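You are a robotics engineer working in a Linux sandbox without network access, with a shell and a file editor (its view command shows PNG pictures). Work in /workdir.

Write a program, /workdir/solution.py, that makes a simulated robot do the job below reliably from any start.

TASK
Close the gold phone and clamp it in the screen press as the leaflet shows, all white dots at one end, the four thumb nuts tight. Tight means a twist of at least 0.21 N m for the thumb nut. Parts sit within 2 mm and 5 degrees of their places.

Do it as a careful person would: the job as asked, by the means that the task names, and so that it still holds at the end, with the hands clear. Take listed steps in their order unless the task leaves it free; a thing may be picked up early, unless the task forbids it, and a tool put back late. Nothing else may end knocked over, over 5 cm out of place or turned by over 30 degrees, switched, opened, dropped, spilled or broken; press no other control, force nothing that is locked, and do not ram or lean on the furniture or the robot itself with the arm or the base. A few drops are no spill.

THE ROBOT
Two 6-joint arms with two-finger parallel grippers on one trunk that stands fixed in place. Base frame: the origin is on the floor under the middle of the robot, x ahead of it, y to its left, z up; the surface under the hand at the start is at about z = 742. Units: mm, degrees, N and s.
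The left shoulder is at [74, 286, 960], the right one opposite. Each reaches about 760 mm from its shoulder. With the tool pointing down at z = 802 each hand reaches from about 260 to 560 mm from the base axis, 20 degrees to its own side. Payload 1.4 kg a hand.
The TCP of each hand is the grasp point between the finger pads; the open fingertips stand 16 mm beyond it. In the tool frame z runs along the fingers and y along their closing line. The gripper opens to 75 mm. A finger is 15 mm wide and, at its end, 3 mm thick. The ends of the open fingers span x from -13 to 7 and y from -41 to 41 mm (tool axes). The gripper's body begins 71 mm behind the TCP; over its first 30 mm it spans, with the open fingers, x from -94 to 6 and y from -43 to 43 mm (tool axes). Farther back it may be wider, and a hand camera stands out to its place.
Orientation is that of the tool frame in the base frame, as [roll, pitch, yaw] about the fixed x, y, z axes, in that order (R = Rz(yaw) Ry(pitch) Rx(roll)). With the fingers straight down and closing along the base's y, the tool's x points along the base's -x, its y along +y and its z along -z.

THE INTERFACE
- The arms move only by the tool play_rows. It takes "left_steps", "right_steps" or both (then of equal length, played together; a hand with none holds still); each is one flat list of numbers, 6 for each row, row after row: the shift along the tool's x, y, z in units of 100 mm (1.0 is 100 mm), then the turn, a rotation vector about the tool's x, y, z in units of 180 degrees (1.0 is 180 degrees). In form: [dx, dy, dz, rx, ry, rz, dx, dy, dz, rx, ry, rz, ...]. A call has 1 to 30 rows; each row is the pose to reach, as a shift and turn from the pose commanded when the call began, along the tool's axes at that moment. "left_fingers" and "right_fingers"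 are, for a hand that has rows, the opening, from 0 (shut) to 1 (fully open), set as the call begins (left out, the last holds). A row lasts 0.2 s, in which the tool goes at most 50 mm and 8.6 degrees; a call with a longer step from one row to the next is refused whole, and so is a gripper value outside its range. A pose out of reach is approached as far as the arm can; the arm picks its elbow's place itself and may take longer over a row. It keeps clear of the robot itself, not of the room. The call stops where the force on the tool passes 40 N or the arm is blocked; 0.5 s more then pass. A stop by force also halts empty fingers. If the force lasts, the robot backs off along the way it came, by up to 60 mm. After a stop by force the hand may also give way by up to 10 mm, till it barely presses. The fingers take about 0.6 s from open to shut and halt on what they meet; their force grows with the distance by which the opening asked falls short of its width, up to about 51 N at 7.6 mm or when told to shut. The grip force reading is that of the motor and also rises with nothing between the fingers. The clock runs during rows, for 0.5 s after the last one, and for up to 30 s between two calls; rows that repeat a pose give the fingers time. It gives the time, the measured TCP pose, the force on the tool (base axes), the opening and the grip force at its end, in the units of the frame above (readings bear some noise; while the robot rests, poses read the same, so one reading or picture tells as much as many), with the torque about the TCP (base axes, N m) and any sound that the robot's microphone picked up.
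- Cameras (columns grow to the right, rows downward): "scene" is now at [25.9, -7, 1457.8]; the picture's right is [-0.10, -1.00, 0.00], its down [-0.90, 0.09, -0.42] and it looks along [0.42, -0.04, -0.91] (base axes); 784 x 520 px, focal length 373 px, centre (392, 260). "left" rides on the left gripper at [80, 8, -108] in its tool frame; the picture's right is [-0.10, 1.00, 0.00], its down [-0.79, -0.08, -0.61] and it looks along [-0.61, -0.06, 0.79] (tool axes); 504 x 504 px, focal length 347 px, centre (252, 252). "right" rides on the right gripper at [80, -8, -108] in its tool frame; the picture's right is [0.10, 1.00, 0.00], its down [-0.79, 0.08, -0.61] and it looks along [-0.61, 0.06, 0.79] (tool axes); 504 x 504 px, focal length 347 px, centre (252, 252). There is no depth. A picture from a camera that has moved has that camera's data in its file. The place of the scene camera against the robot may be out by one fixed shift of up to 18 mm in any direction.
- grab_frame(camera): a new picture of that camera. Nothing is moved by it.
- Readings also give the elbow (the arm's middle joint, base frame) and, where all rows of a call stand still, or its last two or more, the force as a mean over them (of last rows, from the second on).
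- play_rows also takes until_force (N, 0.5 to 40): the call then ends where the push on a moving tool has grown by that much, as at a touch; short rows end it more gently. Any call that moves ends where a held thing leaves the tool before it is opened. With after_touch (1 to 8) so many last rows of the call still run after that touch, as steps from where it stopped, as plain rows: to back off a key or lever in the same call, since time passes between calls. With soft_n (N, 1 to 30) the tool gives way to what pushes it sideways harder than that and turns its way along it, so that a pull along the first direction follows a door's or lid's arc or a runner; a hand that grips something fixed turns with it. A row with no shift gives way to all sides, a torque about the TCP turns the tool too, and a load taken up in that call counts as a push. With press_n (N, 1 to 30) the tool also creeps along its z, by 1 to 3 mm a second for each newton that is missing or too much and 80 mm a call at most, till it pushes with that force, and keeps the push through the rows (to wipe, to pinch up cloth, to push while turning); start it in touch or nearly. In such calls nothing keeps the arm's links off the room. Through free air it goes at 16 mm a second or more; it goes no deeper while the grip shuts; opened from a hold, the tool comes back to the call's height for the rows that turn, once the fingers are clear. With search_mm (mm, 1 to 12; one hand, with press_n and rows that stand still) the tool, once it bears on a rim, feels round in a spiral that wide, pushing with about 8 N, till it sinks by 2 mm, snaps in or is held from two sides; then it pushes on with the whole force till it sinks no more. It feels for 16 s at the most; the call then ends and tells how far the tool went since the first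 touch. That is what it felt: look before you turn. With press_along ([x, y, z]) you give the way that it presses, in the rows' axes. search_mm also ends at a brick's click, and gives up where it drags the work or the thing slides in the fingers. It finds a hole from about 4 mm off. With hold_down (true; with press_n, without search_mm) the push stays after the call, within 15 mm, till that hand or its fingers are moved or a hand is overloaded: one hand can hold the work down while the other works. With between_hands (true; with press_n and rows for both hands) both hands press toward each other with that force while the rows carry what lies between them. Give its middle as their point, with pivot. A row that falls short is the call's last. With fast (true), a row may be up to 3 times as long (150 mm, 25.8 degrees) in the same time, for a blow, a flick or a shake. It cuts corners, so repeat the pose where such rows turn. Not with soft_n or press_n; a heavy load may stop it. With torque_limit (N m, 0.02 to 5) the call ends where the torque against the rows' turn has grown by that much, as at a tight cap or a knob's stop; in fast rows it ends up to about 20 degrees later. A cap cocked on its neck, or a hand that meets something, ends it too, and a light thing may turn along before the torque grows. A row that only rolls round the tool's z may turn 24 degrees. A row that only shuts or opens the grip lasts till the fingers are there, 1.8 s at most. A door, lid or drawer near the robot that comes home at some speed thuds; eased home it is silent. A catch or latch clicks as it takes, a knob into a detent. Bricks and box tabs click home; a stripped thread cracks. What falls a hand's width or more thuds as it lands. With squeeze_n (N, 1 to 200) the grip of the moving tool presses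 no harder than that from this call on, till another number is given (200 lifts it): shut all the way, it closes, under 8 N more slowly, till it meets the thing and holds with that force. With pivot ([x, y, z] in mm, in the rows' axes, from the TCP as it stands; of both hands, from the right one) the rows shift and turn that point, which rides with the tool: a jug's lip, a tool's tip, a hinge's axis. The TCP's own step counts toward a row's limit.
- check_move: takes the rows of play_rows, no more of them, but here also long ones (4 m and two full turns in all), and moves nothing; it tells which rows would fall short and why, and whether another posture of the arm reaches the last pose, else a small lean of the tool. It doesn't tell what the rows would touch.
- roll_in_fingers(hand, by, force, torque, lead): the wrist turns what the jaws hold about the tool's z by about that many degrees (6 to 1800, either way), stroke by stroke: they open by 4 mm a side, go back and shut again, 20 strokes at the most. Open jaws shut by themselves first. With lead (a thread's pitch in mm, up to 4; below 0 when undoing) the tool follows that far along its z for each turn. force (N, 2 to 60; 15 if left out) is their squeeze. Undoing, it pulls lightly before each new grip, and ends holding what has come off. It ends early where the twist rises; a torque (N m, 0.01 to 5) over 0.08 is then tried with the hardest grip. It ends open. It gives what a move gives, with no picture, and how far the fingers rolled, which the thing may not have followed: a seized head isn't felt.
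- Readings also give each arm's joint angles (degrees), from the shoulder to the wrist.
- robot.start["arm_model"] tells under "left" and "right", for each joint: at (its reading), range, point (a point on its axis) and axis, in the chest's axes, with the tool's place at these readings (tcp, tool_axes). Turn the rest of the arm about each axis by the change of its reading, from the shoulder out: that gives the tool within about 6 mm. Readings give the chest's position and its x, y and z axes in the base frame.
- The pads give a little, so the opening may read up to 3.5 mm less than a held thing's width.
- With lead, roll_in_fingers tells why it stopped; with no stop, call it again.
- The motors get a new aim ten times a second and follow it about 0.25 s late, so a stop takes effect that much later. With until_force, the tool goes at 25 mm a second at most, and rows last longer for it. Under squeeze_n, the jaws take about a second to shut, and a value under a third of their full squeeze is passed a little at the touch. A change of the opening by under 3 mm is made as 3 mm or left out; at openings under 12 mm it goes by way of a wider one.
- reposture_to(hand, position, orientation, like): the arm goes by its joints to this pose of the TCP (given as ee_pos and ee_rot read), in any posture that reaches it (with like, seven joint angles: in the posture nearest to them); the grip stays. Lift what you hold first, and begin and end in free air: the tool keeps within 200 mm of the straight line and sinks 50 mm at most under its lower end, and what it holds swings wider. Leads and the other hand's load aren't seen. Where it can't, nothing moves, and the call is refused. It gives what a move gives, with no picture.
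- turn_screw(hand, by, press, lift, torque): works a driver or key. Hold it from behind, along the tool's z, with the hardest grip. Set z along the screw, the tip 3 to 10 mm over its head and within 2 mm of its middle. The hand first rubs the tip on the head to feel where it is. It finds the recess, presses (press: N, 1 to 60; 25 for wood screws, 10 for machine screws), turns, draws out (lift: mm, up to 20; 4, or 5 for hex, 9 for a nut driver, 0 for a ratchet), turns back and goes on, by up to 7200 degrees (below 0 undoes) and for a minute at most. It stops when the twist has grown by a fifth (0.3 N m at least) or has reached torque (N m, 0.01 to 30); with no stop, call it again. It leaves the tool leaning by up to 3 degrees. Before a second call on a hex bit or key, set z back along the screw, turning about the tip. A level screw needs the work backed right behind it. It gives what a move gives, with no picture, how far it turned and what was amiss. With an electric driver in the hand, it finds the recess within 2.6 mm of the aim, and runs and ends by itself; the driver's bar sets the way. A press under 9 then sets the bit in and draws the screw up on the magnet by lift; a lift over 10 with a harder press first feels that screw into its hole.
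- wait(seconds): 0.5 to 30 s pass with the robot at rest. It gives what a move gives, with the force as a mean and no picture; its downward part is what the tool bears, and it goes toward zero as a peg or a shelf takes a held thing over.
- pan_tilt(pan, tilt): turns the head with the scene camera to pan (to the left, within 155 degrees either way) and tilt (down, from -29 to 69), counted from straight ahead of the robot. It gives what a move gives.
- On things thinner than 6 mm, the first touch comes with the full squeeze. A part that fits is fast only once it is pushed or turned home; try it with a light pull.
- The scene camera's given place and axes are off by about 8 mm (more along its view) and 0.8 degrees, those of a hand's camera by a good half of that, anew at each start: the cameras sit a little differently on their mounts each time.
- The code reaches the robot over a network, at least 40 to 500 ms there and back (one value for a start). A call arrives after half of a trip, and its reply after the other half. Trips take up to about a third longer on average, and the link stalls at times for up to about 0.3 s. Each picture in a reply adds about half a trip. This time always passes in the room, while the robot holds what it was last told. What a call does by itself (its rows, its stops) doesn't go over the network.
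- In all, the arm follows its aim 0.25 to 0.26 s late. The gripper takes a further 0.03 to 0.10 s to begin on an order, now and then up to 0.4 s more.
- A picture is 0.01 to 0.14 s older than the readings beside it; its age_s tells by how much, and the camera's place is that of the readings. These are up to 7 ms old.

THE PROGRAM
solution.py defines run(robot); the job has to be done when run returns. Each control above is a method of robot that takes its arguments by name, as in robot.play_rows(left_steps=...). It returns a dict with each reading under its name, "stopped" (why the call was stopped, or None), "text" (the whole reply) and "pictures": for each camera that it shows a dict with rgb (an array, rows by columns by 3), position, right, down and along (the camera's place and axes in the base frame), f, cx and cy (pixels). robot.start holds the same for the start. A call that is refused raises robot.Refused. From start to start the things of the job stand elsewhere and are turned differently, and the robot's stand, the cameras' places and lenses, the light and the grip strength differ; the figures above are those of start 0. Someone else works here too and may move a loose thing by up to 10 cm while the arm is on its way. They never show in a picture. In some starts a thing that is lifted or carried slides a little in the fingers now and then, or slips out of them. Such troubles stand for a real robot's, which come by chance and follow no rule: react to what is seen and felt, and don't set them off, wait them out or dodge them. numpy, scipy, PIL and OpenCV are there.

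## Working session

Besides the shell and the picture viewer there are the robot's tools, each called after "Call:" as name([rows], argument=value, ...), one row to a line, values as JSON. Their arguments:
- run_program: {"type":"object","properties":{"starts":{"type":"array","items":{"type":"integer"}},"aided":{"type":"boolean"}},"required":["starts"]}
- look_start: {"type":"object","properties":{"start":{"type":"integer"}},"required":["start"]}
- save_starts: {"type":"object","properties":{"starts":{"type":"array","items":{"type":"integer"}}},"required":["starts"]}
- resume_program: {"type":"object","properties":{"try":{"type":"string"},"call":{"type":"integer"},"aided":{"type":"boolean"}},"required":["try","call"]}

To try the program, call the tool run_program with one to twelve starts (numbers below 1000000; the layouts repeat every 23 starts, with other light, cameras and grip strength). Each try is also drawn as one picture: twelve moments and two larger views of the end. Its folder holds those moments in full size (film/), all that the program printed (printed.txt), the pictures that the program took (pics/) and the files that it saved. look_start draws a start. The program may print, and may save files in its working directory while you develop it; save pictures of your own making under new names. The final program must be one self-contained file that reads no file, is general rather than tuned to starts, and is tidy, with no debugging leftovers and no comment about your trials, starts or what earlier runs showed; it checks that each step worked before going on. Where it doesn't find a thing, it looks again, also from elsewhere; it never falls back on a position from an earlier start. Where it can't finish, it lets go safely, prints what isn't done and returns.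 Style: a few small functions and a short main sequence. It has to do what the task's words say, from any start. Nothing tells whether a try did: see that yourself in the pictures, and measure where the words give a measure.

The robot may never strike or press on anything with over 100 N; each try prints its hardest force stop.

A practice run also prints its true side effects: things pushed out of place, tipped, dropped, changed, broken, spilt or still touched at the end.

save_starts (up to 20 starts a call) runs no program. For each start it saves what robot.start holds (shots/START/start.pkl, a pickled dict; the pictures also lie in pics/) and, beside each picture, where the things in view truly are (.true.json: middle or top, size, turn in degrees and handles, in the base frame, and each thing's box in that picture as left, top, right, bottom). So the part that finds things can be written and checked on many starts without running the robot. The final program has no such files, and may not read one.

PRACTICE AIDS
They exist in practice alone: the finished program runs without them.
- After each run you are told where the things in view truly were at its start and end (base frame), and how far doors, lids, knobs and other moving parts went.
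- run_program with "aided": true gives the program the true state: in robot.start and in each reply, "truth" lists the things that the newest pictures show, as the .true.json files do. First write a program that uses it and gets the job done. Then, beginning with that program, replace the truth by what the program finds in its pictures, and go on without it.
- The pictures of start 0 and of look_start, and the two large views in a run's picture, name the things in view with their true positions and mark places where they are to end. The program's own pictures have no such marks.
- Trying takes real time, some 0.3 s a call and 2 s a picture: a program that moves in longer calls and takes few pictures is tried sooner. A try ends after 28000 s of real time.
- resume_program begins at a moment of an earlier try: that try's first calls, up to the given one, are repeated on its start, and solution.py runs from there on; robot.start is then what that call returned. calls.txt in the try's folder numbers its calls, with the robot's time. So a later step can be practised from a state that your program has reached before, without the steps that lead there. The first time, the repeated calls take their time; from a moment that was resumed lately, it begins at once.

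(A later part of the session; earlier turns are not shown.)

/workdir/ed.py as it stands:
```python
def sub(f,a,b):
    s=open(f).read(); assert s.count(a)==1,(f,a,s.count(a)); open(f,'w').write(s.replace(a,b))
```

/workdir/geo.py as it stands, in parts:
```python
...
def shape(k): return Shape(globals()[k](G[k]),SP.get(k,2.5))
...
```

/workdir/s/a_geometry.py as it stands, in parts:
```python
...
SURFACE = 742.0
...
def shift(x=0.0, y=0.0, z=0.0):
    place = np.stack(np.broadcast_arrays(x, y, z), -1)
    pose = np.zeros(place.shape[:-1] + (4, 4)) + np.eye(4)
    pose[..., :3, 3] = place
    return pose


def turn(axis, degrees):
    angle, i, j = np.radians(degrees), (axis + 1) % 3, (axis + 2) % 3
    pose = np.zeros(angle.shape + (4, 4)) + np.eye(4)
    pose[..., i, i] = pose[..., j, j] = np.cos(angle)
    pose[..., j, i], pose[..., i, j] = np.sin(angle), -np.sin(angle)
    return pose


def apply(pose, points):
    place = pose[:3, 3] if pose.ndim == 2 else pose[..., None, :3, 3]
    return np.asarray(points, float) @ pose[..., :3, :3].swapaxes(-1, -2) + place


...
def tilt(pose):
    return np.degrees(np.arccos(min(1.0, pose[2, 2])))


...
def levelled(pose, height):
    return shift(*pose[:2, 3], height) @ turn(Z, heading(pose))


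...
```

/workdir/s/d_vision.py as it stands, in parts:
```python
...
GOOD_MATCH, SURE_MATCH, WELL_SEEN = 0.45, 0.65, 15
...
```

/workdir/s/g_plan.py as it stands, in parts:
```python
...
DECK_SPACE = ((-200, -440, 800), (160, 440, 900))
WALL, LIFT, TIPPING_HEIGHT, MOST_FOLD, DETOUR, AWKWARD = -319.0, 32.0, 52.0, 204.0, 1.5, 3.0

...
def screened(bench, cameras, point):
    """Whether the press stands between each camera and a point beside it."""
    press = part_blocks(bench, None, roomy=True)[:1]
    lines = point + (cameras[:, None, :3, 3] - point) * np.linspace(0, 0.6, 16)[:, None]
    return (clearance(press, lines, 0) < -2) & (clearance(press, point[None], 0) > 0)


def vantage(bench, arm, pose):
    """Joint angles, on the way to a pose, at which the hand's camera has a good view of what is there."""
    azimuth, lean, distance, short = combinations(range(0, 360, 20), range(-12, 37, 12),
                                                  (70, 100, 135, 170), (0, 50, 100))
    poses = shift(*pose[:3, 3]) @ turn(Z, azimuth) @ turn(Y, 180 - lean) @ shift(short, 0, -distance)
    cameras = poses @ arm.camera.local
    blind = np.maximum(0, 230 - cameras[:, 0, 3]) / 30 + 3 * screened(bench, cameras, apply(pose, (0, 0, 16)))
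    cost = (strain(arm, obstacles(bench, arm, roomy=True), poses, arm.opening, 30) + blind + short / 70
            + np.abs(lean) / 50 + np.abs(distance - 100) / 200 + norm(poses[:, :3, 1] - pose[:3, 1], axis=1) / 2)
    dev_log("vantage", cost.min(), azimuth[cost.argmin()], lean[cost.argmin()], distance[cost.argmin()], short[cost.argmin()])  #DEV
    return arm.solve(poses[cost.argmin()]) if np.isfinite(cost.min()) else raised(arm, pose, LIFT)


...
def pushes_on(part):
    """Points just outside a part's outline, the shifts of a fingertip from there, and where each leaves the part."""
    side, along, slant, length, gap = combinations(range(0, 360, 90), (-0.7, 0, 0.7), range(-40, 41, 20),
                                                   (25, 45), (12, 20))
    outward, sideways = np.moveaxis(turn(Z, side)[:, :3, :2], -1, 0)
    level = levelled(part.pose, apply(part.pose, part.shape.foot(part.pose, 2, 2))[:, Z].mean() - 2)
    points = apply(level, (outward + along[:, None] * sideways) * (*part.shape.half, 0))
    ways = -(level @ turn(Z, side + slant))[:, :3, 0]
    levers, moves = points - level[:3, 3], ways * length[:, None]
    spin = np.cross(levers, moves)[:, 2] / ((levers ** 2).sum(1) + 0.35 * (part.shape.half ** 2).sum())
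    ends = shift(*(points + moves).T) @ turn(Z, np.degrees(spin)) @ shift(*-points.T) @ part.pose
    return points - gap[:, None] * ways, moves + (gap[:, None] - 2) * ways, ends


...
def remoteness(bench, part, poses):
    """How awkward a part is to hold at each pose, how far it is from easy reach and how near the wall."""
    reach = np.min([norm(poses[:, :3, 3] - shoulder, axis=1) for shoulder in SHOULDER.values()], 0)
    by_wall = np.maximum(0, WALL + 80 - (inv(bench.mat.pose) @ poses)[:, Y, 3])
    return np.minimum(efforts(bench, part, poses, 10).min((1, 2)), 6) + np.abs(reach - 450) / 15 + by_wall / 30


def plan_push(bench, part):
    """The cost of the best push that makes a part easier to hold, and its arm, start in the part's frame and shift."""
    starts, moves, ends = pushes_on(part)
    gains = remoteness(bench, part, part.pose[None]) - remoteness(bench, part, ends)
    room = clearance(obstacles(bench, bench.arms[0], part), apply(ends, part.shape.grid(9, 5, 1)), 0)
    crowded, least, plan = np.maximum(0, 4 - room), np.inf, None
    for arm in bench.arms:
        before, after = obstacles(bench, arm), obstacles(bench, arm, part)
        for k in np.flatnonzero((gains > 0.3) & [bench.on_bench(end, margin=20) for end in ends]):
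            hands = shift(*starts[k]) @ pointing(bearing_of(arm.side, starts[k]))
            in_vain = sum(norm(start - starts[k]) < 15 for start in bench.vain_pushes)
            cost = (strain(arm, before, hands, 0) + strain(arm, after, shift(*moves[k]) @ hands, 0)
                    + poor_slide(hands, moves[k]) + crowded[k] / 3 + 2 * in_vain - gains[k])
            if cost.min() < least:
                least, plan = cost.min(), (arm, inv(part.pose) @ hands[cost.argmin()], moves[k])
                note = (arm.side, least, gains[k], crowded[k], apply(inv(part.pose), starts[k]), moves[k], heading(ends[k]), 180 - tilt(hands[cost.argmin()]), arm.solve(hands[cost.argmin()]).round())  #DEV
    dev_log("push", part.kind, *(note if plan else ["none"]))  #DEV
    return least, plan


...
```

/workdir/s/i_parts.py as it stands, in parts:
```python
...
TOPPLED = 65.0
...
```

```bash
cd /workdir && cat s/f_bench.py
```

```text
# ---------------------------------------------------------------- the bench as the robot knows it

KINDS = ("base", "plate", "pad", "pad", "screen", "phone", "battery", "nut", "nut", "nut", "nut", "board")
LYING = (4, 4, 0.1, 0.1, 0.1, 5)
EXACT, NOWHERE = np.zeros(6), shift(z=-SURFACE)
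LEAST_MERIT = {"mat": 0.85, "nut": 1.15, "battery": 1.05, "board": 0.85, "phone": 0.75}
LEAST_EVIDENCE = {"pad": 1.5, "nut": 1.2, "battery": 0.8, "screen": 0.4}


def attitudes_of(part, strayed, from_head):
    """The ways in which a part may lie flat and those in which it may stand aslant, each with its least likeness."""
    may_flip = strayed and (part.kind in ("board", "battery") or (part.kind == "nut" and not from_head))
    may_prop = strayed and part.kind in ("pad", "phone", "screen") and from_head
    return ([(np.eye(4), 0.12), (part.shape.upturned(), 0.45)][:1 + may_flip],
            [(part.shape.propped(way * angle), 0.2) for way in (1.0, -1.0) for angle in (35, 47, 59, 71) if may_prop])


class Bench:
    """The robot, the mat and the parts, and the ways to look at them."""

    def __init__(self, robot):
        self.robot, self.belief, self.vain_pushes = robot, Belief(), []
        self.room = Node(self.belief, None, np.eye(4), EXACT, DECK)
        self.arms = [Arm(robot, side, self.room) for side in SHOULDER]
        self.arms[1].other, self.arms[0].other = self.arms
        self.head, self.place = (Node(self.belief, self.room, np.eye(4), EXACT) for _ in range(2))
        self.mat, self.rails, *self.parts = [Node(self.belief, self.room, NOWHERE, EXACT, SHAPES[kind], kind)
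                                             for kind in ("mat", "rails", *KINDS)]
        self.base, self.screen, self.phone = (self.parts[KINDS.index(kind)] for kind in ("base", "screen", "phone"))

    def scenery(self):
        hands = [node for arm in self.arms for node in (arm.tool, *arm.fingers)]
        return [self.mat, self.room, *hands, *[thing for thing in (self.rails, *self.parts) if thing.pose[2, 3] > 0]]

    def picture(self, arm):
        """A view from a hand, taken once the arm has stopped swinging."""
        for _ in range(5):
            picture = self.robot.grab_frame(camera=arm.side)["pictures"][arm.side]
            swing = to_twist(inv(arm.measured @ arm.camera.local) @ camera_pose(picture))
            if norm(swing[:3]) < 2 and norm(swing[3:]) < 0.35:
                break
            dev_log("  swinging", swing)  #DEV
            arm.rest()
        travelled = norm((arm.joints - arm.pictured) * (1, 1, 0.5, 0.5, 0.5, 0.3))
        arm.tool.forget(min(1.0, 0.1 + travelled / 40), SLACK)
        arm.pictured = arm.joints
        return View(picture, arm.camera)

    def overview(self, pan, down):
        self.robot.pan_tilt(pan=pan, tilt=down)
        self.robot.wait(seconds=0.5)
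        picture = self.robot.grab_frame(camera="scene")["pictures"]["scene"]
        self.head.hang(self.room, camera_pose(picture), (12, 12, 15, 0.6, 0.6, 0.6))
        return View(picture, self.head)

    def track(self, view, schedule):
        """Fits all that is known to a view, and turns round the parts that show their mark at the other end."""
        things = self.scenery()
        wanted = [thing for thing in things if thing.kind != "robot" or thing.parent is view.camera.parent]
        align(view, things, wanted, schedule)
        for part in self.parts:
            marked = part.kind not in SYMMETRY and part.parent is self.room
            if marked and part.seen > WELL_SEEN and part.match > GOOD_MATCH:
                part.votes += view.vote(things, part)
            if part.votes < -0.6:
                dev_log("REVERSED", part.kind)  #DEV
                part.votes *= -1
                self.lay(part, part.pose @ turn(Z, 180.0))
                align(view, things, [part], NEAR)
        dev_view(self, view)  #DEV

    def look(self, arm, part):
        """Updates the belief from a hand's view; with more doubt if the part at work or the press fits poorly."""
        view, before = self.picture(arm), self.belief.save()
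        self.track(view, NEAR)
        matches = {thing: thing.match for thing in (part, self.base) if thing.seen > WELL_SEEN}
        if min(matches.values(), default=1) < SURE_MATCH:
            first = self.belief.save()
            self.belief.restore(before)
            arm.tool.doubt((3, 3, 3, 0.7, 0.7, 0.7))
            self.base.doubt((3, 3, 0, 0, 0, 3))
            part.doubt((4, 4, 1.5, 3, 3, 6))
            self.track(view, WIDE)
            dev_log("  second look", list(matches.values()), [thing.match for thing in matches])  #DEV
            if sum(thing.match - match for thing, match in matches.items()) < 0.08:
                self.belief.restore(first)
        return view

    def lay(self, part, pose):
        """Takes a part to lie at a pose: flat if that is all on the mat, else the more roughly the more it leans."""
        corners = apply(inv(self.mat.pose) @ pose, part.shape.foot(pose, 2, 2))
        flat = part is self.mat or (np.abs(corners) < (*(self.mat.shape.half + 3), 1)).all()
        lean = min(8.0, 2.5 + tilt(pose) / 4)
        part.hang(self.room, pose, LYING if flat else (4, 4, 1 + lean / 4, lean, lean, 3 + lean))

    def on_bench(self, pose, margin=0):
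        x, y, _ = apply(inv(self.mat.pose), pose[:3, 3])
        return abs(x) < 210 - margin and margin - 320 < y < 290 - margin

    def supports(self, part):
        return [thing for thing in self.scenery()
                if thing.kind != "robot" and thing is not part and not thing.rests_on(part)]

    def settled(self, view, part, pose):
        """Where a part that is seen at this pose truly lies: along the line of sight, where it meets what is there."""
        sight = pose[:3, 3] - view.camera.pose[:3, 3]
        poses = shift(*np.outer(sight / sight[Z], SURFACE + np.arange(60, -4, -2) - pose[2, 3])) @ pose
        foot = apply(poses, part.shape.foot(pose, 13, 7) * (0.85, 0.85, 1))
        sunk = (tops(self.supports(part), foot) > foot[..., Z] - 1).mean(1)
        return poses[np.argmax(sunk >= min(0.07, sunk.max()))]

    def perches(self, view, part, pose):
        """The ways in which a part that is seen at this pose may lean on other things."""
        steps = {"nut": (20, 45, 90), "board": (18, 38, 58), "battery": (18, 38, 58)}.get(part.kind, (10, 24))
        way, angle = combinations(range(0, 360, 45), steps)
        hinges = shift(z=0.6 * part.shape.face) @ turn(Z, way)
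        return [self.settled(view, part, one) for one in pose @ hinges @ turn(X, angle) @ inv(hinges)]

    def try_pose(self, view, part, pose, strayed):
        """How well a part fits a view when it is matched from this pose on, and the belief that results."""
        before, part.votes = self.belief.save(), 0.0
        for _ in range(1 + (tilt(pose) > 30)):
            self.lay(part, pose)
            align(view, self.scenery(), [part], NEAR if view.camera is not self.head or part is self.mat else FINE)
            pose = part.pose
        hidden = strayed and part.kind != "nut" and not view.shows_face(self.scenery(), part)
        absent = part is not self.mat and view.evidence(self.scenery(), part) < LEAST_EVIDENCE.get(part.kind, 0.3)
        credible = part.seen > WELL_SEEN / (1 + (part is self.mat)) and not hidden and not absent
        dev_log("    evidence", part.match, view.evidence(self.scenery(), part), hidden)  #DEV
        result = part.match * credible, self.belief.save()
        self.belief.restore(before)
        return result

    def check_side(self, view, nut):
        """Takes a nut to lie the other way up if that fits the view better."""
        match, belief = self.try_pose(view, nut, nut.pose @ nut.shape.upturned(), False)
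        if match > max(SURE_MATCH, nut.match, self.try_pose(view, nut, nut.pose, False)[0]):
            dev_log("OTHER SIDE", match, nut.match)  #DEV
            self.belief.restore(belief)

    def guesses(self, view, part, around, radius, strayed, attitudes):
        """Likeness and pose of the few spots in a view that look most like a part in one of these attitudes."""
        before, found = self.belief.save(), []
        ground = [thing for thing in self.scenery()
                  if thing is not part and (thing is self.mat or thing.rests_on(part))]
        others = [thing for thing in self.scenery()
                  if thing not in (part, *ground) and (not strayed or thing.kind in ("robot", part.kind))]
        for attitude, least in attitudes:
            part.hang(self.room, shift(*around) @ turn(Z, heading(part.pose)), LYING)
            found += [(likeness, pose) for likeness, pose in likely_poses(view, part, attitude, ground, others, radius)
                      if likeness > least and (self.on_bench(pose) if ground else pose[:2, 0] @ pose[:2, 3] > 0)]
        self.belief.restore(before)
        found.sort(key=lambda guess: -guess[0])
        return [(likeness, pose) for likeness, pose in found[:3] if likeness > 0.7 * found[0][0]]

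    def find(self, view, part, around, radius, strayed=False):
        """Seeks a part in a view, near a point at the height of its foot. One that has strayed may lie on others."""
        def rate(likeness, poses):
            for pose in poses:
                match, belief = self.try_pose(view, part, pose, strayed)
                options.append((match + likeness, belief))
                dev_find(self, part, belief, match, likeness)  #DEV

        least = LEAST_MERIT.get(part.kind, 0.9) + 0.1 * (strayed and part.kind != "nut")
        flat, aslant = attitudes_of(part, strayed, from_head=view.camera is self.head)
        options, guesses = [(least, self.belief.save())], self.guesses(view, part, around, radius, strayed, flat)
        for likeness, pose in guesses:
            rate(likeness, [pose, self.settled(view, part, pose)] if strayed else [pose])
        for likeness, pose in guesses[:2]:
            if strayed and part is not self.base and max(merit for merit, _ in options) < likeness + 0.85:
                rate(likeness - 0.1, self.perches(view, part, pose))
        if max(merit for merit, _ in options) == least:
            for likeness, pose in self.guesses(view, part, around, radius, strayed, aslant):
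                rate(min(likeness, 0.2), [pose])
        merit, belief = max(options, key=lambda option: option[0])
        self.belief.restore(belief)
        dev_log("found" if merit > least else "not found", part.kind, part.pose[:3, 3], heading(part.pose), tilt(part.pose), part.match, merit, len(options))  #DEV
        return merit > least
```

```bash
cd /workdir && cat s/i_parts.py
```

```text
# ---------------------------------------------------------------- moving parts

SQUEEZE = {"plate": 35.0, "nut": 20.0}
WEIGHT = {"plate": 2.5}
HELD = (0.7, 0.7, 0.2, 0.5, 0.5, 1.5)
SLIDING = (0.3, 0.3, 0.15, 0.4, 0.4, 0.5)
NUDGED = (0.4, 0.4, 0.0, 0.0, 0.0, 0.3)
LET_GO = (0.7, 0.7, 0.5, 1, 1, 1)
TOPPLED = 65.0


class Seat(NamedTuple):
    """A part's place on its parent, the height of the guides there, and how far beside and above it may be let go."""
    offset: tuple
    guides: float
    play: float
    gap: float = 0.0


def hold_of(arm, part):
    return inv(part.pose) @ arm.tool.pose


def is_holding(arm, part):
    return -5 < arm.opening - width_in(part, hold_of(arm, part)) < 2


def misfit(part, place):
    """How far each corner of a part is from its place."""
    corners = part.shape.grid(2, 2, 0) * (part.kind != "nut")
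    dev_log("  misfit", part.kind, to_twist(inv(place.pose) @ part.pose), part.match)  #DEV
    return apply(inv(place.pose) @ part.pose, corners) - corners


def sight(bench, arm, part, from_afar):
    """Looks at a part, and from afar seeks it near by if it fits poorly. It must not have moved much."""
    expected = part.pose
    part.doubt((3, 3, 0, 0, 0, 3))
    view = bench.look(arm, part)
    if from_afar and part.match < SURE_MATCH and part.parent is bench.room:
        bench.find(view, part, expected[:3, 3], 130, strayed=True)
    if part.kind == "nut":
        bench.check_side(view, part)
    change = to_twist(inv(expected) @ part.pose)
    missed = part.match < GOOD_MATCH - 0.1 and (from_afar or part.seen > WELL_SEEN)
    if missed or norm(change[:3]) > 15 or norm(change[3:]) > 12:
        raise Trouble(f"the {part.kind} is not where it was")


def approach(bench, arm, part, hold, opening):
    """Brings the fingers, opened so far, from above to a pose on a part."""
    def check(from_afar):
        sight(bench, arm, part, from_afar)
        if np.isinf(strain(arm, obstacles(bench, arm, part), part.pose @ hold[None], opening - 4)).all():
            raise Trouble(f"the {part.kind} has to be taken another way")

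    park(bench, arm.other)
    arm.grip(max(opening, 40))
    travel(bench, arm, vantage(bench, arm, part.pose @ hold))
    check(from_afar=True)
    if opening < 40:
        arm.grip(opening)
    travel(bench, arm, raised(arm, part.pose @ hold, LIFT))
    check(from_afar=False)
    arm.steer(shift(z=2) @ part.pose @ hold, 1.3, 2.5, tries=6)
    arm.steer(shift(z=-0.7) @ part.pose @ hold, 3, 0.9, tries=5)
    dev_log("  pick miss", arm.miss(part.pose @ hold))  #DEV


def pick(bench, arm, part, hold):
    hemmed_in = part.parent is not bench.room or in_phone(bench, part)
    approach(bench, arm, part, hold, width_in(part, hold) + (6 if hemmed_in else 14))
    arm.grip(0, SQUEEZE.get(part.kind, 17.0))
    dev_log("  grip", part.kind, width_in(part, hold), arm.opening)  #DEV
    if not is_holding(arm, part):
        raise Trouble(f"the {part.kind} was not gripped")
    off = to_twist(inv(arm.tool.pose) @ part.pose @ hold)
    part.hang(arm.tool, from_twist(off * (1, 0, 1, 1, 1, part.kind in ROUND_WIDTH)) @ inv(hold), HELD)
    arm.hold, arm.weight = hold, WEIGHT.get(part.kind, 0.3)
    bench.look(arm, part)
    dev_log("  held", to_twist(inv(hold) @ hold_of(arm, part)), part.match)  #DEV
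    withdraw(arm)


def push(bench, part, arm, start, move):
    """Pushes a part with the shut fingertips and finds it again. A folded arm is stiff, so it only skims the mat."""
    approach(bench, arm, part, start, 3)
    before, height = part.pose, np.interp(arm.joints[2], (60, 100), (-4, 2.5))
    bench.vain_pushes.append(apply(before @ start, (0, 0, 16)))
    arm.follow(arm.solve(shift(*np.outer(move, (0, 0.4, 0.7, 1, 0.9))) @ shift(z=height) @ before @ start), pace=5)
    withdraw(arm)
    survey(bench, [part], strayed=True)
    if norm((part.pose - before)[:3, 3]) > 4:
        bench.vain_pushes.pop()
    dev_mark(bench, "pushed")  #DEV


def check_press(bench):
    if bench.base.seen > WELL_SEEN and bench.base.match < 0.3:
        raise Trouble("the press is not where it was")


def watch(bench, arm, part):
    """Looks at the part in the hand, which may have slid, and at what it may have nudged."""
    if not is_holding(arm, part):
        raise Trouble(f"the {part.kind} has slipped out")
    part.doubt(SLIDING)
    for other in bench.parts:
        other.doubt(NUDGED if other is not part else EXACT)
    bench.look(arm, part)


def lower(bench, arm, part, seat):
    """Lowers a held part past its guides until it is seen to be seated. If it sticks, tries nearer and farther too."""
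    def over(height):
        outward = np.cross(arm.tool.pose[:3, Y], (0, 0, 1))
        return shift(*aside * outward) @ bench.place.pose @ shift(z=height) @ hold_of(arm, part)

    entered, aside = max(seat.guides - 4, seat.guides / 3, seat.gap), 0.0
    travel(bench, arm, raised(arm, over(seat.guides), LIFT), part)
    dev_fault(bench, arm, part)  #DEV
    watch(bench, arm, part)
    for leeway, next_way in ((1.0, 0), (1.1, -1), (1.3, 1), (1.6, 0)):
        check_press(bench)
        if norm(arm.miss(over(0))[3:]) > 30:
            break
        arm.steer(over(seat.guides + 4), 2.5, 2.5)
        watch(bench, arm, part)
        arm.steer(over(seat.guides + 2), 0.6, 1.2, tries=8)
        arm.steer(over(entered), 0.7, 1.5, tries=5)
        stuck = arm.miss(over(entered))[Z] < -2.5
        if not stuck:
            arm.steer(over(seat.gap or -0.8), 2, 1, tries=5)
        watch(bench, arm, part)
        off, aside = misfit(part, bench.place), stuck * next_way * seat.play
        beside, above = np.abs(off[:, :2]).max(), off[:, Z].mean() - seat.gap
        if beside < leeway * seat.play and above < leeway * (0.8 + 0.06 * seat.guides):
            return
        if part.match < 0.3:
            break
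    raise Trouble(f"the {part.kind} does not go down")


def let_go(arm):
    arm.weight = 0.0
    arm.follow([arm.solve(shift(z=8) @ arm.tool.pose)], pace=2.5, **arm.fingers_to(arm.opening + 6))
    withdraw(arm, LIFT - 8)


def put(bench, arm, part, seat):
    """Puts the part in the hand at the place that the bench has in mind."""
    lower(bench, arm, part, seat)
    part.hang(bench.place.parent, inv(bench.place.parent.pose) @ shift(z=-seat.gap) @ part.pose, LET_GO)
    let_go(arm)


def lay_down(bench, arm, part, spot):
    """Lays the part in the hand on a free spot."""
    travel(bench, arm, raised(arm, spot @ arm.hold, LIFT), part)
    watch(bench, arm, part)
    arm.steer(spot @ shift(z=3) @ arm.hold, 5, 2.5, tries=5)
    arm.steer(spot @ arm.hold, 6, 1.2, tries=5)
    watch(bench, arm, part)
    bench.lay(part, part.pose if tilt(part.pose) > TOPPLED else levelled(part.pose, spot[2, 3]))
    let_go(arm)


def turn_up(bench, part):
    """Turns a toppled part towards upright, or brings it to where that can be done. A flat one is left to tip over."""
    plan = plan_turn(bench, part)
    if not plan:
        return loosen(bench, part, may_clear=False)
    arm, hold, release, spot = plan
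    pick(bench, arm, part, hold)
    arm.hold = release
    lay_down(bench, arm, part, spot)
    if part.kind != "nut":
        survey(bench, [part], strayed=True)
    dev_mark(bench, "turned")  #DEV


def free_hand(bench, arm):
    """Empties a hand and lifts it clear. What it holds is set aside; what it has lost is taken to lie under it."""
    arm.rest()
    for part in bench.parts:
        if part.parent is arm.tool and is_holding(arm, part):
            spot = spot_for(bench, arm, part, arm.hold, arm.hold)
            if spot is None:
                raise Trouble(f"there is no room for the {part.kind}")
            withdraw(arm)
            return lay_down(bench, arm, part, spot)
        if part.parent is arm.tool:
            bench.lay(part, resting(part.shape, part.pose, bench.supports(part)))
            part.match = 0.0
    let_go(arm)


def recover(bench, part):
    """Frees the hands, and seeks the part at work and the press if they were not seen where they should be."""
    for arm in bench.arms:
        if not is_parked(arm):
            free_hand(bench, arm)
    lost = [thing for thing in (bench.base, part)
            if thing.match < GOOD_MATCH and (thing is part or thing.seen > WELL_SEEN)]
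    if lost:
        survey(bench, lost, strayed=True)


def persist(bench, part, step, tries):
    """Repeats a step, which is told how often it has been tried, until it gives a result."""
    trouble, bumps = None, 0
    for count in range(tries):
        try:
            if trouble:
                recover(bench, part)
            trouble = None
            if result := step(count):
                return result
        except Trouble as error:
            trouble, bumps = error, bumps + isinstance(error, Bump)
            dev_log("TROUBLE", trouble)  #DEV
            dev_mark(bench, "trouble")  #DEV
            if bumps > 2:
                break
    raise trouble or Trouble(f"the {part.kind} is not in its place")


def loosen(bench, part, may_clear):
    """Makes a part easier to hold: moves what is in the way, or else pushes it."""
    cost, plan = (0, plan_drag(bench, part)) if in_phone(bench, part) else plan_push(bench, part)
    if may_clear and cost > 0 and (other := in_the_way(bench, part, cost)):
        bring(bench, other, bench.room, free_spots(bench, other))
    elif plan:
        push(bench, part, *plan)
    else:
        raise Trouble(f"the {part.kind} cannot be reached")


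def is_seated(bench, arm, part, seat, leeway):
    bench.look(arm, part)
    off = misfit(part, bench.place)
    dev_mark(bench, part.kind)  #DEV
    excess = max(norm(off.mean(0)[:2]) - seat.play - 0.5, np.abs(off).max() - 3.5,
                 off[:, Z].max() - 1.3 - 0.06 * seat.guides)
    return part.match > GOOD_MATCH - 0.3 * leeway and excess < leeway


def bring(bench, part, parent, places, seat=None):
    """Brings a part to one of its places on a parent, by way of free spots where the arms need that."""
    tried, bearable = [], AWKWARD
    dev_flip(bench, part)  #DEV

    def step(count):
        nonlocal bearable
        if tilt(part.pose) > TOPPLED:
            return turn_up(bench, part)
        if part.parent is bench.room and least_effort(bench, part) > bearable:
            bearable += 1
            return loosen(bench, part, may_clear=parent is not bench.room)
        bearable -= 1
        arm, hold, target, place = plan_transfer(bench, part, parent, places, tried)
        tried.append((arm, hold))
        pick(bench, arm, part, hold)
        bearable = AWKWARD
        if target is bench.room:
            lay_down(bench, arm, part, place)
            return parent is bench.room
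        bench.place.hang(parent, place, EXACT)
        put(bench, arm, part, seat)
        return is_seated(bench, arm, part, seat, leeway=0.07 * count)

    persist(bench, part, step, tries=20)


def fit(bench, part, parent, seat):
    """Fits a part into a seat on a parent, with the parent's heading."""
    headings = np.arange(0, 360, max(30, SYMMETRY.get(part.kind, 360)))
    bring(bench, part, parent, shift(*seat.offset) @ turn(Z, headings), seat)


def close_phone(bench, screen, phone):
    """Fits the screen. As it hides the phone, it goes by where the open phone was seen in the press."""
    seat = Seat((0, 0, 6.3), guides=1, play=0.9)
    bring(bench, screen, bench.base, inv(bench.base.pose) @ phone.pose @ shift(*seat.offset)[None], seat)


def cover(bench, pad, screen):
    """Lays a pad on the screen, midway between the screen's middle and that of the press."""
    x, y, _ = apply(inv(bench.base.pose), screen.pose[:3, 3]) / 2
    fit(bench, pad, bench.base, Seat((x, y, 31), guides=0, play=0.8, gap=1.5))
```

```bash
cd /workdir && grep -n "def levelled" -A8 s/*.py && grep -n "def resting" -A14 s/*.py && sed -n 1,134p s/b_shapes.py && cat s/h_skills.py
```

```text
s/a_geometry.py:82:def levelled(pose, height):
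s/a_geometry.py-83-    return shift(*pose[:2, 3], height) @ turn(Z, heading(pose))
s/a_geometry.py-84-
s/a_geometry.py-85-
s/a_geometry.py-86-def combinations(*choices):
s/a_geometry.py-87-    return np.array(list(itertools.product(*choices)), float).T
s/a_geometry.py-88-
s/a_geometry.py-89-
s/a_geometry.py-90-# ---------------------------------------------------------------- arm kinematics
s/d_vision.py:46:def resting(shape, pose, supports):
s/d_vision.py-47-    """The pose in which a shape comes to lie on what is under it."""
s/d_vision.py-48-    foot = shape.grid(27, 9, 0) * (*(1 - 2.5 / shape.half), 0)
s/d_vision.py-49-    heights = tops(supports, apply(levelled(pose, SURFACE), foot))
s/d_vision.py-50-    along, across, height = linprog((0, 0, 1), -(foot + (0, 0, 1)), -heights, bounds=(None, None)).x
s/d_vision.py-51-    return levelled(pose, height) @ turn(Y, -np.degrees(np.arctan(along))) @ turn(X, np.degrees(np.arctan(across)))
s/d_vision.py-52-
s/d_vision.py-53-
s/d_vision.py-54-class View:
s/d_vision.py-55-    """A picture, in brightness and two colour differences, where its red is clipped, and the node of its camera."""
s/d_vision.py-56-
s/d_vision.py-57-    def __init__(self, picture, camera):
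s/d_vision.py-58-        rgb = picture["rgb"].astype(np.float32)
s/d_vision.py-59-        self.camera, self.focal = camera, picture["f"]
s/d_vision.py-60-        self.centre, self.size = np.array([picture["cx"], picture["cy"]]) - 0.5, np.array(rgb.shape[1::-1])


# ---------------------------------------------------------------- shapes

class Solid:
    """A convex body of one colour. Upright faces are darker by `shade`; `trust` weighs its edges."""

    def __init__(self, corners, colour, shade=0.65, trust=1.0):
        self.corners, self.colour, self.shade, self.trust = np.array(corners, float), colour, shade, trust
        hull = ConvexHull(self.corners)
        self.planes, face = np.unique(hull.equations.round(6) + 0.0, axis=0, return_inverse=True)
        face, normals = face.ravel(), self.planes[:, :3]
        self.edges = [(*self.corners[np.delete(hull.simplices[i], k)], normals[face[i]], normals[face[j]])
                      for i, near in enumerate(hull.neighbors) for k, j in enumerate(near) if face[i] < face[j]]

    def colours(self, up):
        return np.outer(self.shade + (1 - self.shade) * np.abs(self.planes[:, :3] @ up), self.colour)

    def samples(self, spacing):
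        """Rows of point, edge direction, the two face normals and weight."""
        printed = np.ptp(self.corners[:, 2]) < 0.25
        for a, b, one, other in self.edges:
            length = norm(b - a)
            if self.trust and length > 0.3 and not (printed and max(one[2], other[2]) < 0.9):
                count, weight = max(1, round(length / spacing)), self.trust * min(1, length / spacing)
                for k in range(count):
                    yield [*(a + (b - a) * (k + 0.5) / count), *((b - a) / length), *one, *other, weight]


class Shape:
    """Solids that move as one: the main body, the mark that tells its ends apart, and the rest."""

    def __init__(self, spacing, *solids):
        self.solids = solids
        self.samples = np.array([row for solid in solids for row in solid.samples(spacing)]).reshape(-1, 13)
        self.half, self.face = solids[0].corners.max(0)[:2], solids[0].corners[:, 2].max()
        self.top = max(solid.corners[:, 2].max() for solid in solids)

    def grid(self, along, across, height):
        """Points spread over its outline."""
        return combinations(np.linspace(-1, 1, along), np.linspace(-1, 1, across), (1,)).T * (*self.half, height)

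    def foot(self, pose, along, across):
        """Points spread over the side that is down at a pose."""
        return self.grid(along, across, self.top * (tilt(pose) > 110))

    def upturned(self):
        return shift(z=self.top) @ turn(X, 180.0)

    def propped(self, angle):
        """Its attitude when it stands aslant on a long edge."""
        return shift(z=self.half[Y] * abs(np.sin(np.radians(angle)))) @ turn(X, angle)


def prism(outline, low, high, colour, **look):
    return Solid([(x, y, z) for x, y in outline for z in (low, high)], colour, **look)


def box(x0, x1, y0, y1):
    return np.array([(x0, y0), (x1, y0), (x1, y1), (x0, y1)], float)


def disc(x, y, radius, step=30):
    angle = np.radians(np.arange(0, 360, step))
    return np.stack([x + radius * np.cos(angle), y + radius * np.sin(angle)], 1)


def rounded(length, width, radius):
    angle = np.radians([90 * corner + 30 * k for corner in range(4) for k in range(4)])
    middles = np.repeat(CORNERS, 4, 0) * (np.array([length, width]) / 2 - radius)
    return middles + radius * np.stack([np.cos(angle), np.sin(angle)], 1)


def rim(outer, inner, low, high, colour, **look):
    return [prism([outer[k - 1], outer[k], inner[k], inner[k - 1]], low, high, colour, **look)
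            for k in range(len(outer))]


def corner_guides(middle, half, leg, thick, low, high):
    x, y = half
    legs = box(x, x + thick, y - leg, y + thick), box(x - leg, x, y, y + thick)
    return [prism(one * corner + middle, low, high, BLACK, shade=0.9) for corner in CORNERS for one in legs]


def finger(side):
    tip = [(x, y, 16) for x in (7, -5) for y in (0, 2)]
    knee = [(6.5, 0, -11), (6.5, 7.3, -11), (-25, 0.8, -11), (-25, 7, -11)]
    root = [(6.5, 3, -61), (6.5, 24, -61), (6.5, 24, -52), (-70, 3, -45), (-70, 24, -45), (-70, 3, -61)]
    return Shape(1.5, Solid(np.array(tip + knee) * (1, side, 1), CHARCOAL, shade=1),
                 Solid(np.array(knee + root) * (1, side, 1), CHARCOAL, shade=1, trust=0.3))


BLACK, CHARCOAL, WHITE, STEEL, BRASS = (30, 30, 30), (45, 45, 45), (220, 218, 210), (170, 170, 170), (170, 130, 55)
CORNERS = np.array([(1, 1), (-1, 1), (-1, -1), (1, -1)])
STUDS, STUD_TOP, GUIDE_TOP, RAIL_HEIGHT = CORNERS * (72.0, 45.0), 55.0, 24.0, 7.0
BOARD_POCKET, BATTERY_POCKET = (-39.0, -3.0), (20.0, 0.0)
SHAPES = {
    "mat": Shape(10, prism(box(-175, 175, -277.5, 277.5), -2, 0, (105, 105, 105), shade=0.8, trust=0.3),
                 prism(box(-205, 440, -308, 295), -30, -2, WHITE, trust=0)),
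    "base": Shape(3, prism(rounded(179.7, 121.5, 7.4), 3, 16, (165, 55, 50)),
                  prism(disc(-79, 0, 7.4), 16, 16.2, WHITE),
                  *corner_guides((0, 0), (62.9, 29.8), 16, 3.4, 16, GUIDE_TOP),
                  *[prism(disc(*stud, 4), 16, 36, (140, 90, 85), shade=0.8, trust=0) for stud in STUDS],
                  *[prism(disc(*stud, 4), 36, STUD_TOP, STEEL, shade=0.8, trust=0.6) for stud in STUDS]),
    "plate": Shape(3, prism(box(-84, 84, -56, 56), 0, 5, (190, 190, 195), shade=0.55),
                   prism(disc(0, 0, 14), 12, 27, CHARCOAL),
                   *[prism(disc(*stud, 5), 5, 5.1, CHARCOAL) for stud in STUDS]),
    "pad": Shape(2.5, prism(rounded(123.8, 57.8, 6.5), 1.1, 5, (235, 95, 45), shade=0.75)),
    "screen": Shape(2.5, prism(rounded(123.8, 57.7, 6.4), 1.2, 3, (42, 42, 42), shade=0.9, trust=0.6),
                    prism(disc(-56, 18, 3.3), 3, 3.1, WHITE, trust=3),
                    prism(box(-57, -55.1, -5.6, 5.6), 3, 3.1, (150, 150, 150), trust=2)),
    "phone": Shape(2.5, prism(rounded(123.5, 57.5, 7), 1, 1.1, (150, 125, 85), trust=0),
                   prism(disc(-52.1, 22.1, 3.15), 1.3, 1.5, WHITE),
                   *rim(rounded(124, 58, 7), rounded(120.4, 54.4, 5.2), 1.2, 6.4, (200, 170, 115),
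                        shade=0.42, trust=0.6),
                   prism(rounded(116, 49.7, 3), 1.1, 1.3, (85, 85, 87), trust=0.3),
                   *corner_guides(BOARD_POCKET, (15.5, 18.5), 7, 1.6, 1.3, 2.2),
                   *corner_guides(BATTERY_POCKET, (34.6, 17.5), 10, 1.6, 1.3, 2.2)),
    "battery": Shape(2, prism(box(-33.6, 33.6, -16.8, 16.8), 1.1, 2.7, STEEL, trust=0),
                     prism(box(21.6, 30.3, -14.9, 14.9), 4, 4.1, (60, 120, 205)),
                     prism(box(-27.9, 33.7, -16.9, 16.9), 0.7, 4, (175, 175, 178), shade=0.55),
                     prism(box(-34, -27.9, -17, 17), 1, 2.8, (205, 135, 55), shade=0.85)),
    "nut": Shape(1.5, prism(disc(0, 0, 13.8, 15), 5, 15, BRASS, shade=0.6),
                 prism(disc(0, 0, 4.2), -0.1, 15.1, (30, 22, 10), trust=0.7),
                 prism(disc(0, 0, 7.5), 0, 5, BRASS, shade=0.7, trust=0.7)),
    "board": Shape(1.5, prism(box(-14.85, 14.85, -17.9, 17.9), 0.3, 2.3, (35, 85, 50), shade=0.75),
                   prism(box(8.45, 13.7, -7.2, 7.2), 2.3, 2.5, (200, 110, 45)),
                   prism(box(-13, 5.1, -16.15, 16.15), 2.3, 4, (150, 148, 142), shade=0.5)),
    "rails": Shape(3, *[prism(box(x - 3, x + 3, -25, 25), 0, RAIL_HEIGHT, CHARCOAL, trust=0) for x in (40, -40)]),
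}
SYMMETRY = {"pad": 180, "plate": 180, "nut": 8}
FINGERS = {side: finger(side) for side in (1, -1)}
PALM = Shape(1, prism(box(-94, 9, -90, 90), -100, -55, CHARCOAL, trust=0))
DECK = Shape(1, prism(box(-200, 178, -455, 455), 870, 895, CHARCOAL, trust=0))


# ---------------------------------------------------------------- looking round

HEAD_POSES = ((10, 55), (20, 60), (0, 50))
WRIST_POSES = ((0, 0, 0, 140), (20, 20, 50, 110), (-10, -20, -50, 110), (25, -15, 0, 100))


def travel(bench, arm, goal, load=None, wanted_gap=22.0):
    """Takes an arm round the obstacles to these joint angles, gently at both ends."""
    if arm.adrift:
        arm.renew_aim()
    speed, way = (35, 7.5) if load else (50, 14), route(bench, arm, np.array(goal), load, wanted_gap)
    path = np.vstack([arm.joints, arm.spaced([arm.joints, *way], *speed)])
    setting_out, arriving = 0.6 * path[0] + 0.4 * path[1], path[-1] + np.outer((0.45, 0.15, 0), path[-2] - path[-1])
    arm.follow([setting_out, *path[1:-1], *arriving], *np.multiply(speed, 1.05))


def withdraw(arm, height=LIFT, **options):
    arm.follow([raised(arm, arm.tool.pose, height)], pace=10, **options)


def is_parked(arm):
    return np.abs(arm.joints - PARKED[arm.side]).max() < 5


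def park(bench, arm):
    if not is_parked(arm):
        travel(bench, arm, PARKED[arm.side], wanted_gap=40)


def fold_arms(bench):
    """Takes the arms out of the head's view, drawing each in before it turns."""
    for arm in bench.arms:
        arm.follow([np.r_[arm.joints[0], PARKED[arm.side][1:]], np.array(PARKED[arm.side])])


def hover(bench, arm, points, weights, wrist):
    """Takes a hand, with the wrist in a given pose, to where its camera shows most of some points."""
    lean, swing, roll, height = map(float, wrist)
    places = apply(bench.mat.pose, combinations(np.arange(-160, 120, 20), np.arange(-240, 200, 20), (height,)).T)
    poses = (shift(*places.T) @ turn(Z, bearing_of(arm.side, places))
             @ turn(Y, 180 - lean) @ turn(X, swing) @ turn(Z, roll))
    cameras = poses @ arm.camera.local
    sights, hidden = apply(inv(cameras), points), np.stack([screened(bench, cameras, point) for point in points], 1)
    off = norm(sights[..., :2] / np.maximum(sights[..., 2:], 1) - (0, -0.3), axis=-1)
    shown = np.exp(-5 * off ** 2) * ~hidden @ weights
    cost = 100 * strain(arm, obstacles(bench, arm, roomy=True), poses, FULL_OPENING, 70) - shown
    park(bench, arm.other)
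    if np.isfinite(cost.min()):
        travel(bench, arm, arm.solve(poses[cost.argmin()]), wanted_gap=50)


def views(bench, last_seen):
    """Views of the bench: from the head, then from the hands, first of where things were last seen."""
    for arm in bench.arms:
        park(bench, arm)
    for pan, down in HEAD_POSES:
        yield bench.overview(pan, down)
    for point in (*last_seen, *apply(bench.mat.pose, 0.6 * bench.mat.shape.grid(2, 3, 0))):
        if point[2] > 0:
            arm = min(bench.arms, key=lambda one: abs(norm(point - SHOULDER[one.side]) - 450))
            hover(bench, arm, [point], [100], (15, 0, 0, 120))
            yield bench.picture(arm)


def is_plain(part):
    """Whether the last view left no doubt about a part."""
    return part.seen > WELL_SEEN and part.match > 0.85 and tilt(part.pose) < 15


def survey(bench, missing, strayed=False):
    """Looks round until the missing things are found."""
    for view in views(bench, [thing.pose[:3, 3] for thing in missing]):
        if bench.mat not in missing:
            bench.track(view, NEAR if view.camera is bench.head else WIDE)
        elif not bench.find(view, bench.mat, (450, 100, SURFACE), 300):
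            continue
        for part in bench.parts:
            if part not in missing and part.parent is bench.room and part.seen > WELL_SEEN and part.match < GOOD_MATCH:
                bench.find(view, part, part.pose[:3, 3], 130)
        middle, on_rails = apply(bench.mat.pose, [(0, 0, 0), (0, 0, RAIL_HEIGHT * (not strayed))])
        missing = [part for part in bench.parts if part in missing and not is_plain(part)
                   and not bench.find(view, part, on_rails if part is bench.screen else middle, 370, strayed)]
        dev_view(bench, view)  #DEV
        if not missing:
            return
    raise Trouble("not found: " + ", ".join(thing.kind for thing in missing))


def calibrate(bench, arm):
    """Looks at the parts with the wrist bent several ways, which teaches the arm's errors."""
    sizes = [norm(part.shape.half) for part in bench.parts]
    for wrist, opening in zip(WRIST_POSES, (FULL_OPENING, 25, 50, FULL_OPENING)):
        hover(bench, arm, [part.pose[:3, 3] for part in bench.parts], sizes, wrist)
        arm.grip(opening)
        view = bench.picture(arm)
        if wrist is WRIST_POSES[0]:
            align(view, [arm.tool, *arm.fingers], arm.fingers, NEAR)
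        bench.track(view, WIDE)
```

```bash
cd /workdir && sed -n 60,85p s/a_geometry.py && cat > e61.py <<'EOF'
from ed import sub
sub('s/g_plan.py', '''    """Points just outside a part's outline, the shifts of a fingertip from there, and where each leaves the part."""''',
 '''    """Points just outside a part's outline, the shifts of a fingertip from there, and how each moves the part."""''')
sub('s/g_plan.py', '''    ends = shift(*(points + moves).T) @ turn(Z, np.degrees(spin)) @ shift(*-points.T) @ part.pose
    return points - gap[:, None] * ways, moves + (gap[:, None] - 2) * ways, ends''',
'''    motions = shift(*(points + moves).T) @ turn(Z, np.degrees(spin)) @ shift(*-points.T)
    return points - gap[:, None] * ways, moves + (gap[:, None] - 2) * ways, motions''')
sub('s/g_plan.py', '''    starts, moves, ends = pushes_on(part)
    gains = remoteness(bench, part, part.pose[None]) - remoteness(bench, part, ends)''',
'''    starts, moves, motions = pushes_on(part)
    upright = part.pose if tilt(part.pose) < TOPPLED else levelled(part.pose, SURFACE)
    ends = motions @ upright
    gains = remoteness(bench, part, upright[None]) - remoteness(bench, part, ends)''')
sub('s/g_plan.py', 'WALL, LIFT, TIPPING_HEIGHT, MOST_FOLD, DETOUR, AWKWARD = -319.0, 32.0, 52.0, 204.0, 1.5, 3.0',
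 'WALL, LIFT, TIPPING_HEIGHT, MOST_FOLD, TOPPLED, DETOUR, AWKWARD = -319.0, 32.0, 52.0, 204.0, 65.0, 1.5, 3.0')
sub('s/i_parts.py', 'TOPPLED = 65.0\n', '')
sub('s/i_parts.py', '''    if part.kind == "nut":
        bench.check_side''', '''    if part.kind == "nut" and part.seen > 3 * WELL_SEEN:
        bench.check_side''')
sub('s/g_plan.py', '''def vantage(bench, arm, pose):
    """Joint angles, on the way to a pose, at which the hand's camera has a good view of what is there."""
''', '''def vantage(bench, arm, part, hold):
    """Joint angles, on the way to a hold on a part, at which the hand's camera has a good view of that part."""
    pose, top = part.pose @ hold, apply(part.pose, (0, 0, part.shape.top / 2))
''')
sub('s/g_plan.py', 'screened(bench, cameras, apply(pose, (0, 0, 16)))', 'screened(bench, cameras, top)')
sub('s/g_plan.py', 'pose, top = part', 'pose, middle = part')
sub('s/g_plan.py', 'screened(bench, cameras, top)', 'screened(bench, cameras, middle)')
sub('s/i_parts.py', 'vantage(bench, arm, part.pose @ hold)', 'vantage(bench, arm, part, hold)')
EOF
python3 e61.py && grep -n "WELL_SEEN.*=\|^SURFACE\|check_side" s/*.py | head && cat resume.txt && python3 build.py
```

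```text
    pose = shift(*place)
    pose[:3, :3] = axes
    return pose


def from_twist(twist):
    return from_axes(cv2.Rodrigues(np.radians(twist[3:]))[0], twist[:3])


def heading(pose):
    return np.degrees(np.arctan2(pose[1, 0], pose[0, 0]))


def tilt(pose):
    return np.degrees(np.arccos(min(1.0, pose[2, 2])))


def bearing_of(side, points):
    x, y, _ = np.moveaxis(points - np.array(SHOULDER[side]), -1, 0)
    return np.degrees(np.arctan2(y, x))


def levelled(pose, height):
    return shift(*pose[:2, 3], height) @ turn(Z, heading(pose))


s/a_geometry.py:22:SURFACE = 742.0
s/d_vision.py:10:GOOD_MATCH, SURE_MATCH, WELL_SEEN = 0.45, 0.65, 15
s/f_bench.py:136:    def check_side(self, view, nut):
s/i_parts.py:44:        bench.check_side(view, part)
{148:('059_start148:660',0,1)}
```

Call:
resume_program(try="059_start148", call=660, aided=true)

```text
start 148: the program ran to its end; ended at 1426 s after 199 calls; force stops 0; side effects: none; picture: runs/061_start148/film.png
truly, at the start (base frame, mm): screen press base middle [507.0, 141.0, 770.0], turned 59.0 degrees; pressing pad middle [236.0, 171.0, 744.0], turned -43.0 degrees; open gold phone middle [619.0, 74.0, 745.0], turned 45.0 degrees; small logic board middle [518.0, -152.0, 744.0], turned 46.0 degrees; narrow silver battery middle [473.0, -95.0, 744.0], turned -140.0 degrees; small phone screen middle [674.0, 15.0, 751.0], turned 47.0 degrees; pressing pad middle [348.0, 63.0, 744.0], turned -55.0 degrees; press plate middle [424.0, 315.0, 756.0], turned -46.0 degrees; thumb nut middle [422.0, -20.0, 749.0], turned -28.0 degrees; thumb nut middle [563.0, -6.0, 749.0], turned 127.0 degrees; thumb nut middle [548.0, -102.0, 749.0], turned 105.0 degrees; thumb nut middle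 [347.0, 183.0, 749.0], turned 68.0 degrees; tablet battery middle [290.0, 410.0, 745.0], turned -45.0 degrees; tablet main board middle [187.0, 364.0, 751.0], turned -45.0 degrees; tablet battery middle [233.0, 467.0, 745.0], turned -45.0 degrees; press leaflet middle [697.0, 308.0, 873.0], turned -48.0 degrees
truly, at the end (base frame, mm): screen press base middle [507.0, 141.0, 770.0], turned 59.0 degrees; press plate middle [506.0, 141.0, 791.0], turned -122.0 degrees; thumb nut middle [508.0, 56.0, 792.0], turned 136.0 degrees; thumb nut middle [431.0, 103.0, 792.0], turned 150.0 degrees; thumb nut middle [583.0, 179.0, 792.0], turned -22.0 degrees; thumb nut middle [506.0, 226.0, 792.0], turned 84.0 degrees; tablet main board middle [187.0, 364.0, 751.0], turned -45.0 degrees; tablet battery middle [233.0, 467.0, 745.0], turned -45.0 degrees; tablet battery middle [290.0, 410.0, 745.0], turned -45.0 degrees; open tablet middle [92.0, 573.0, 755.0], turned -45.0 degrees; tablet leaflet middle [254.0, 734.0, 873.0], turned -45.0 degrees
```

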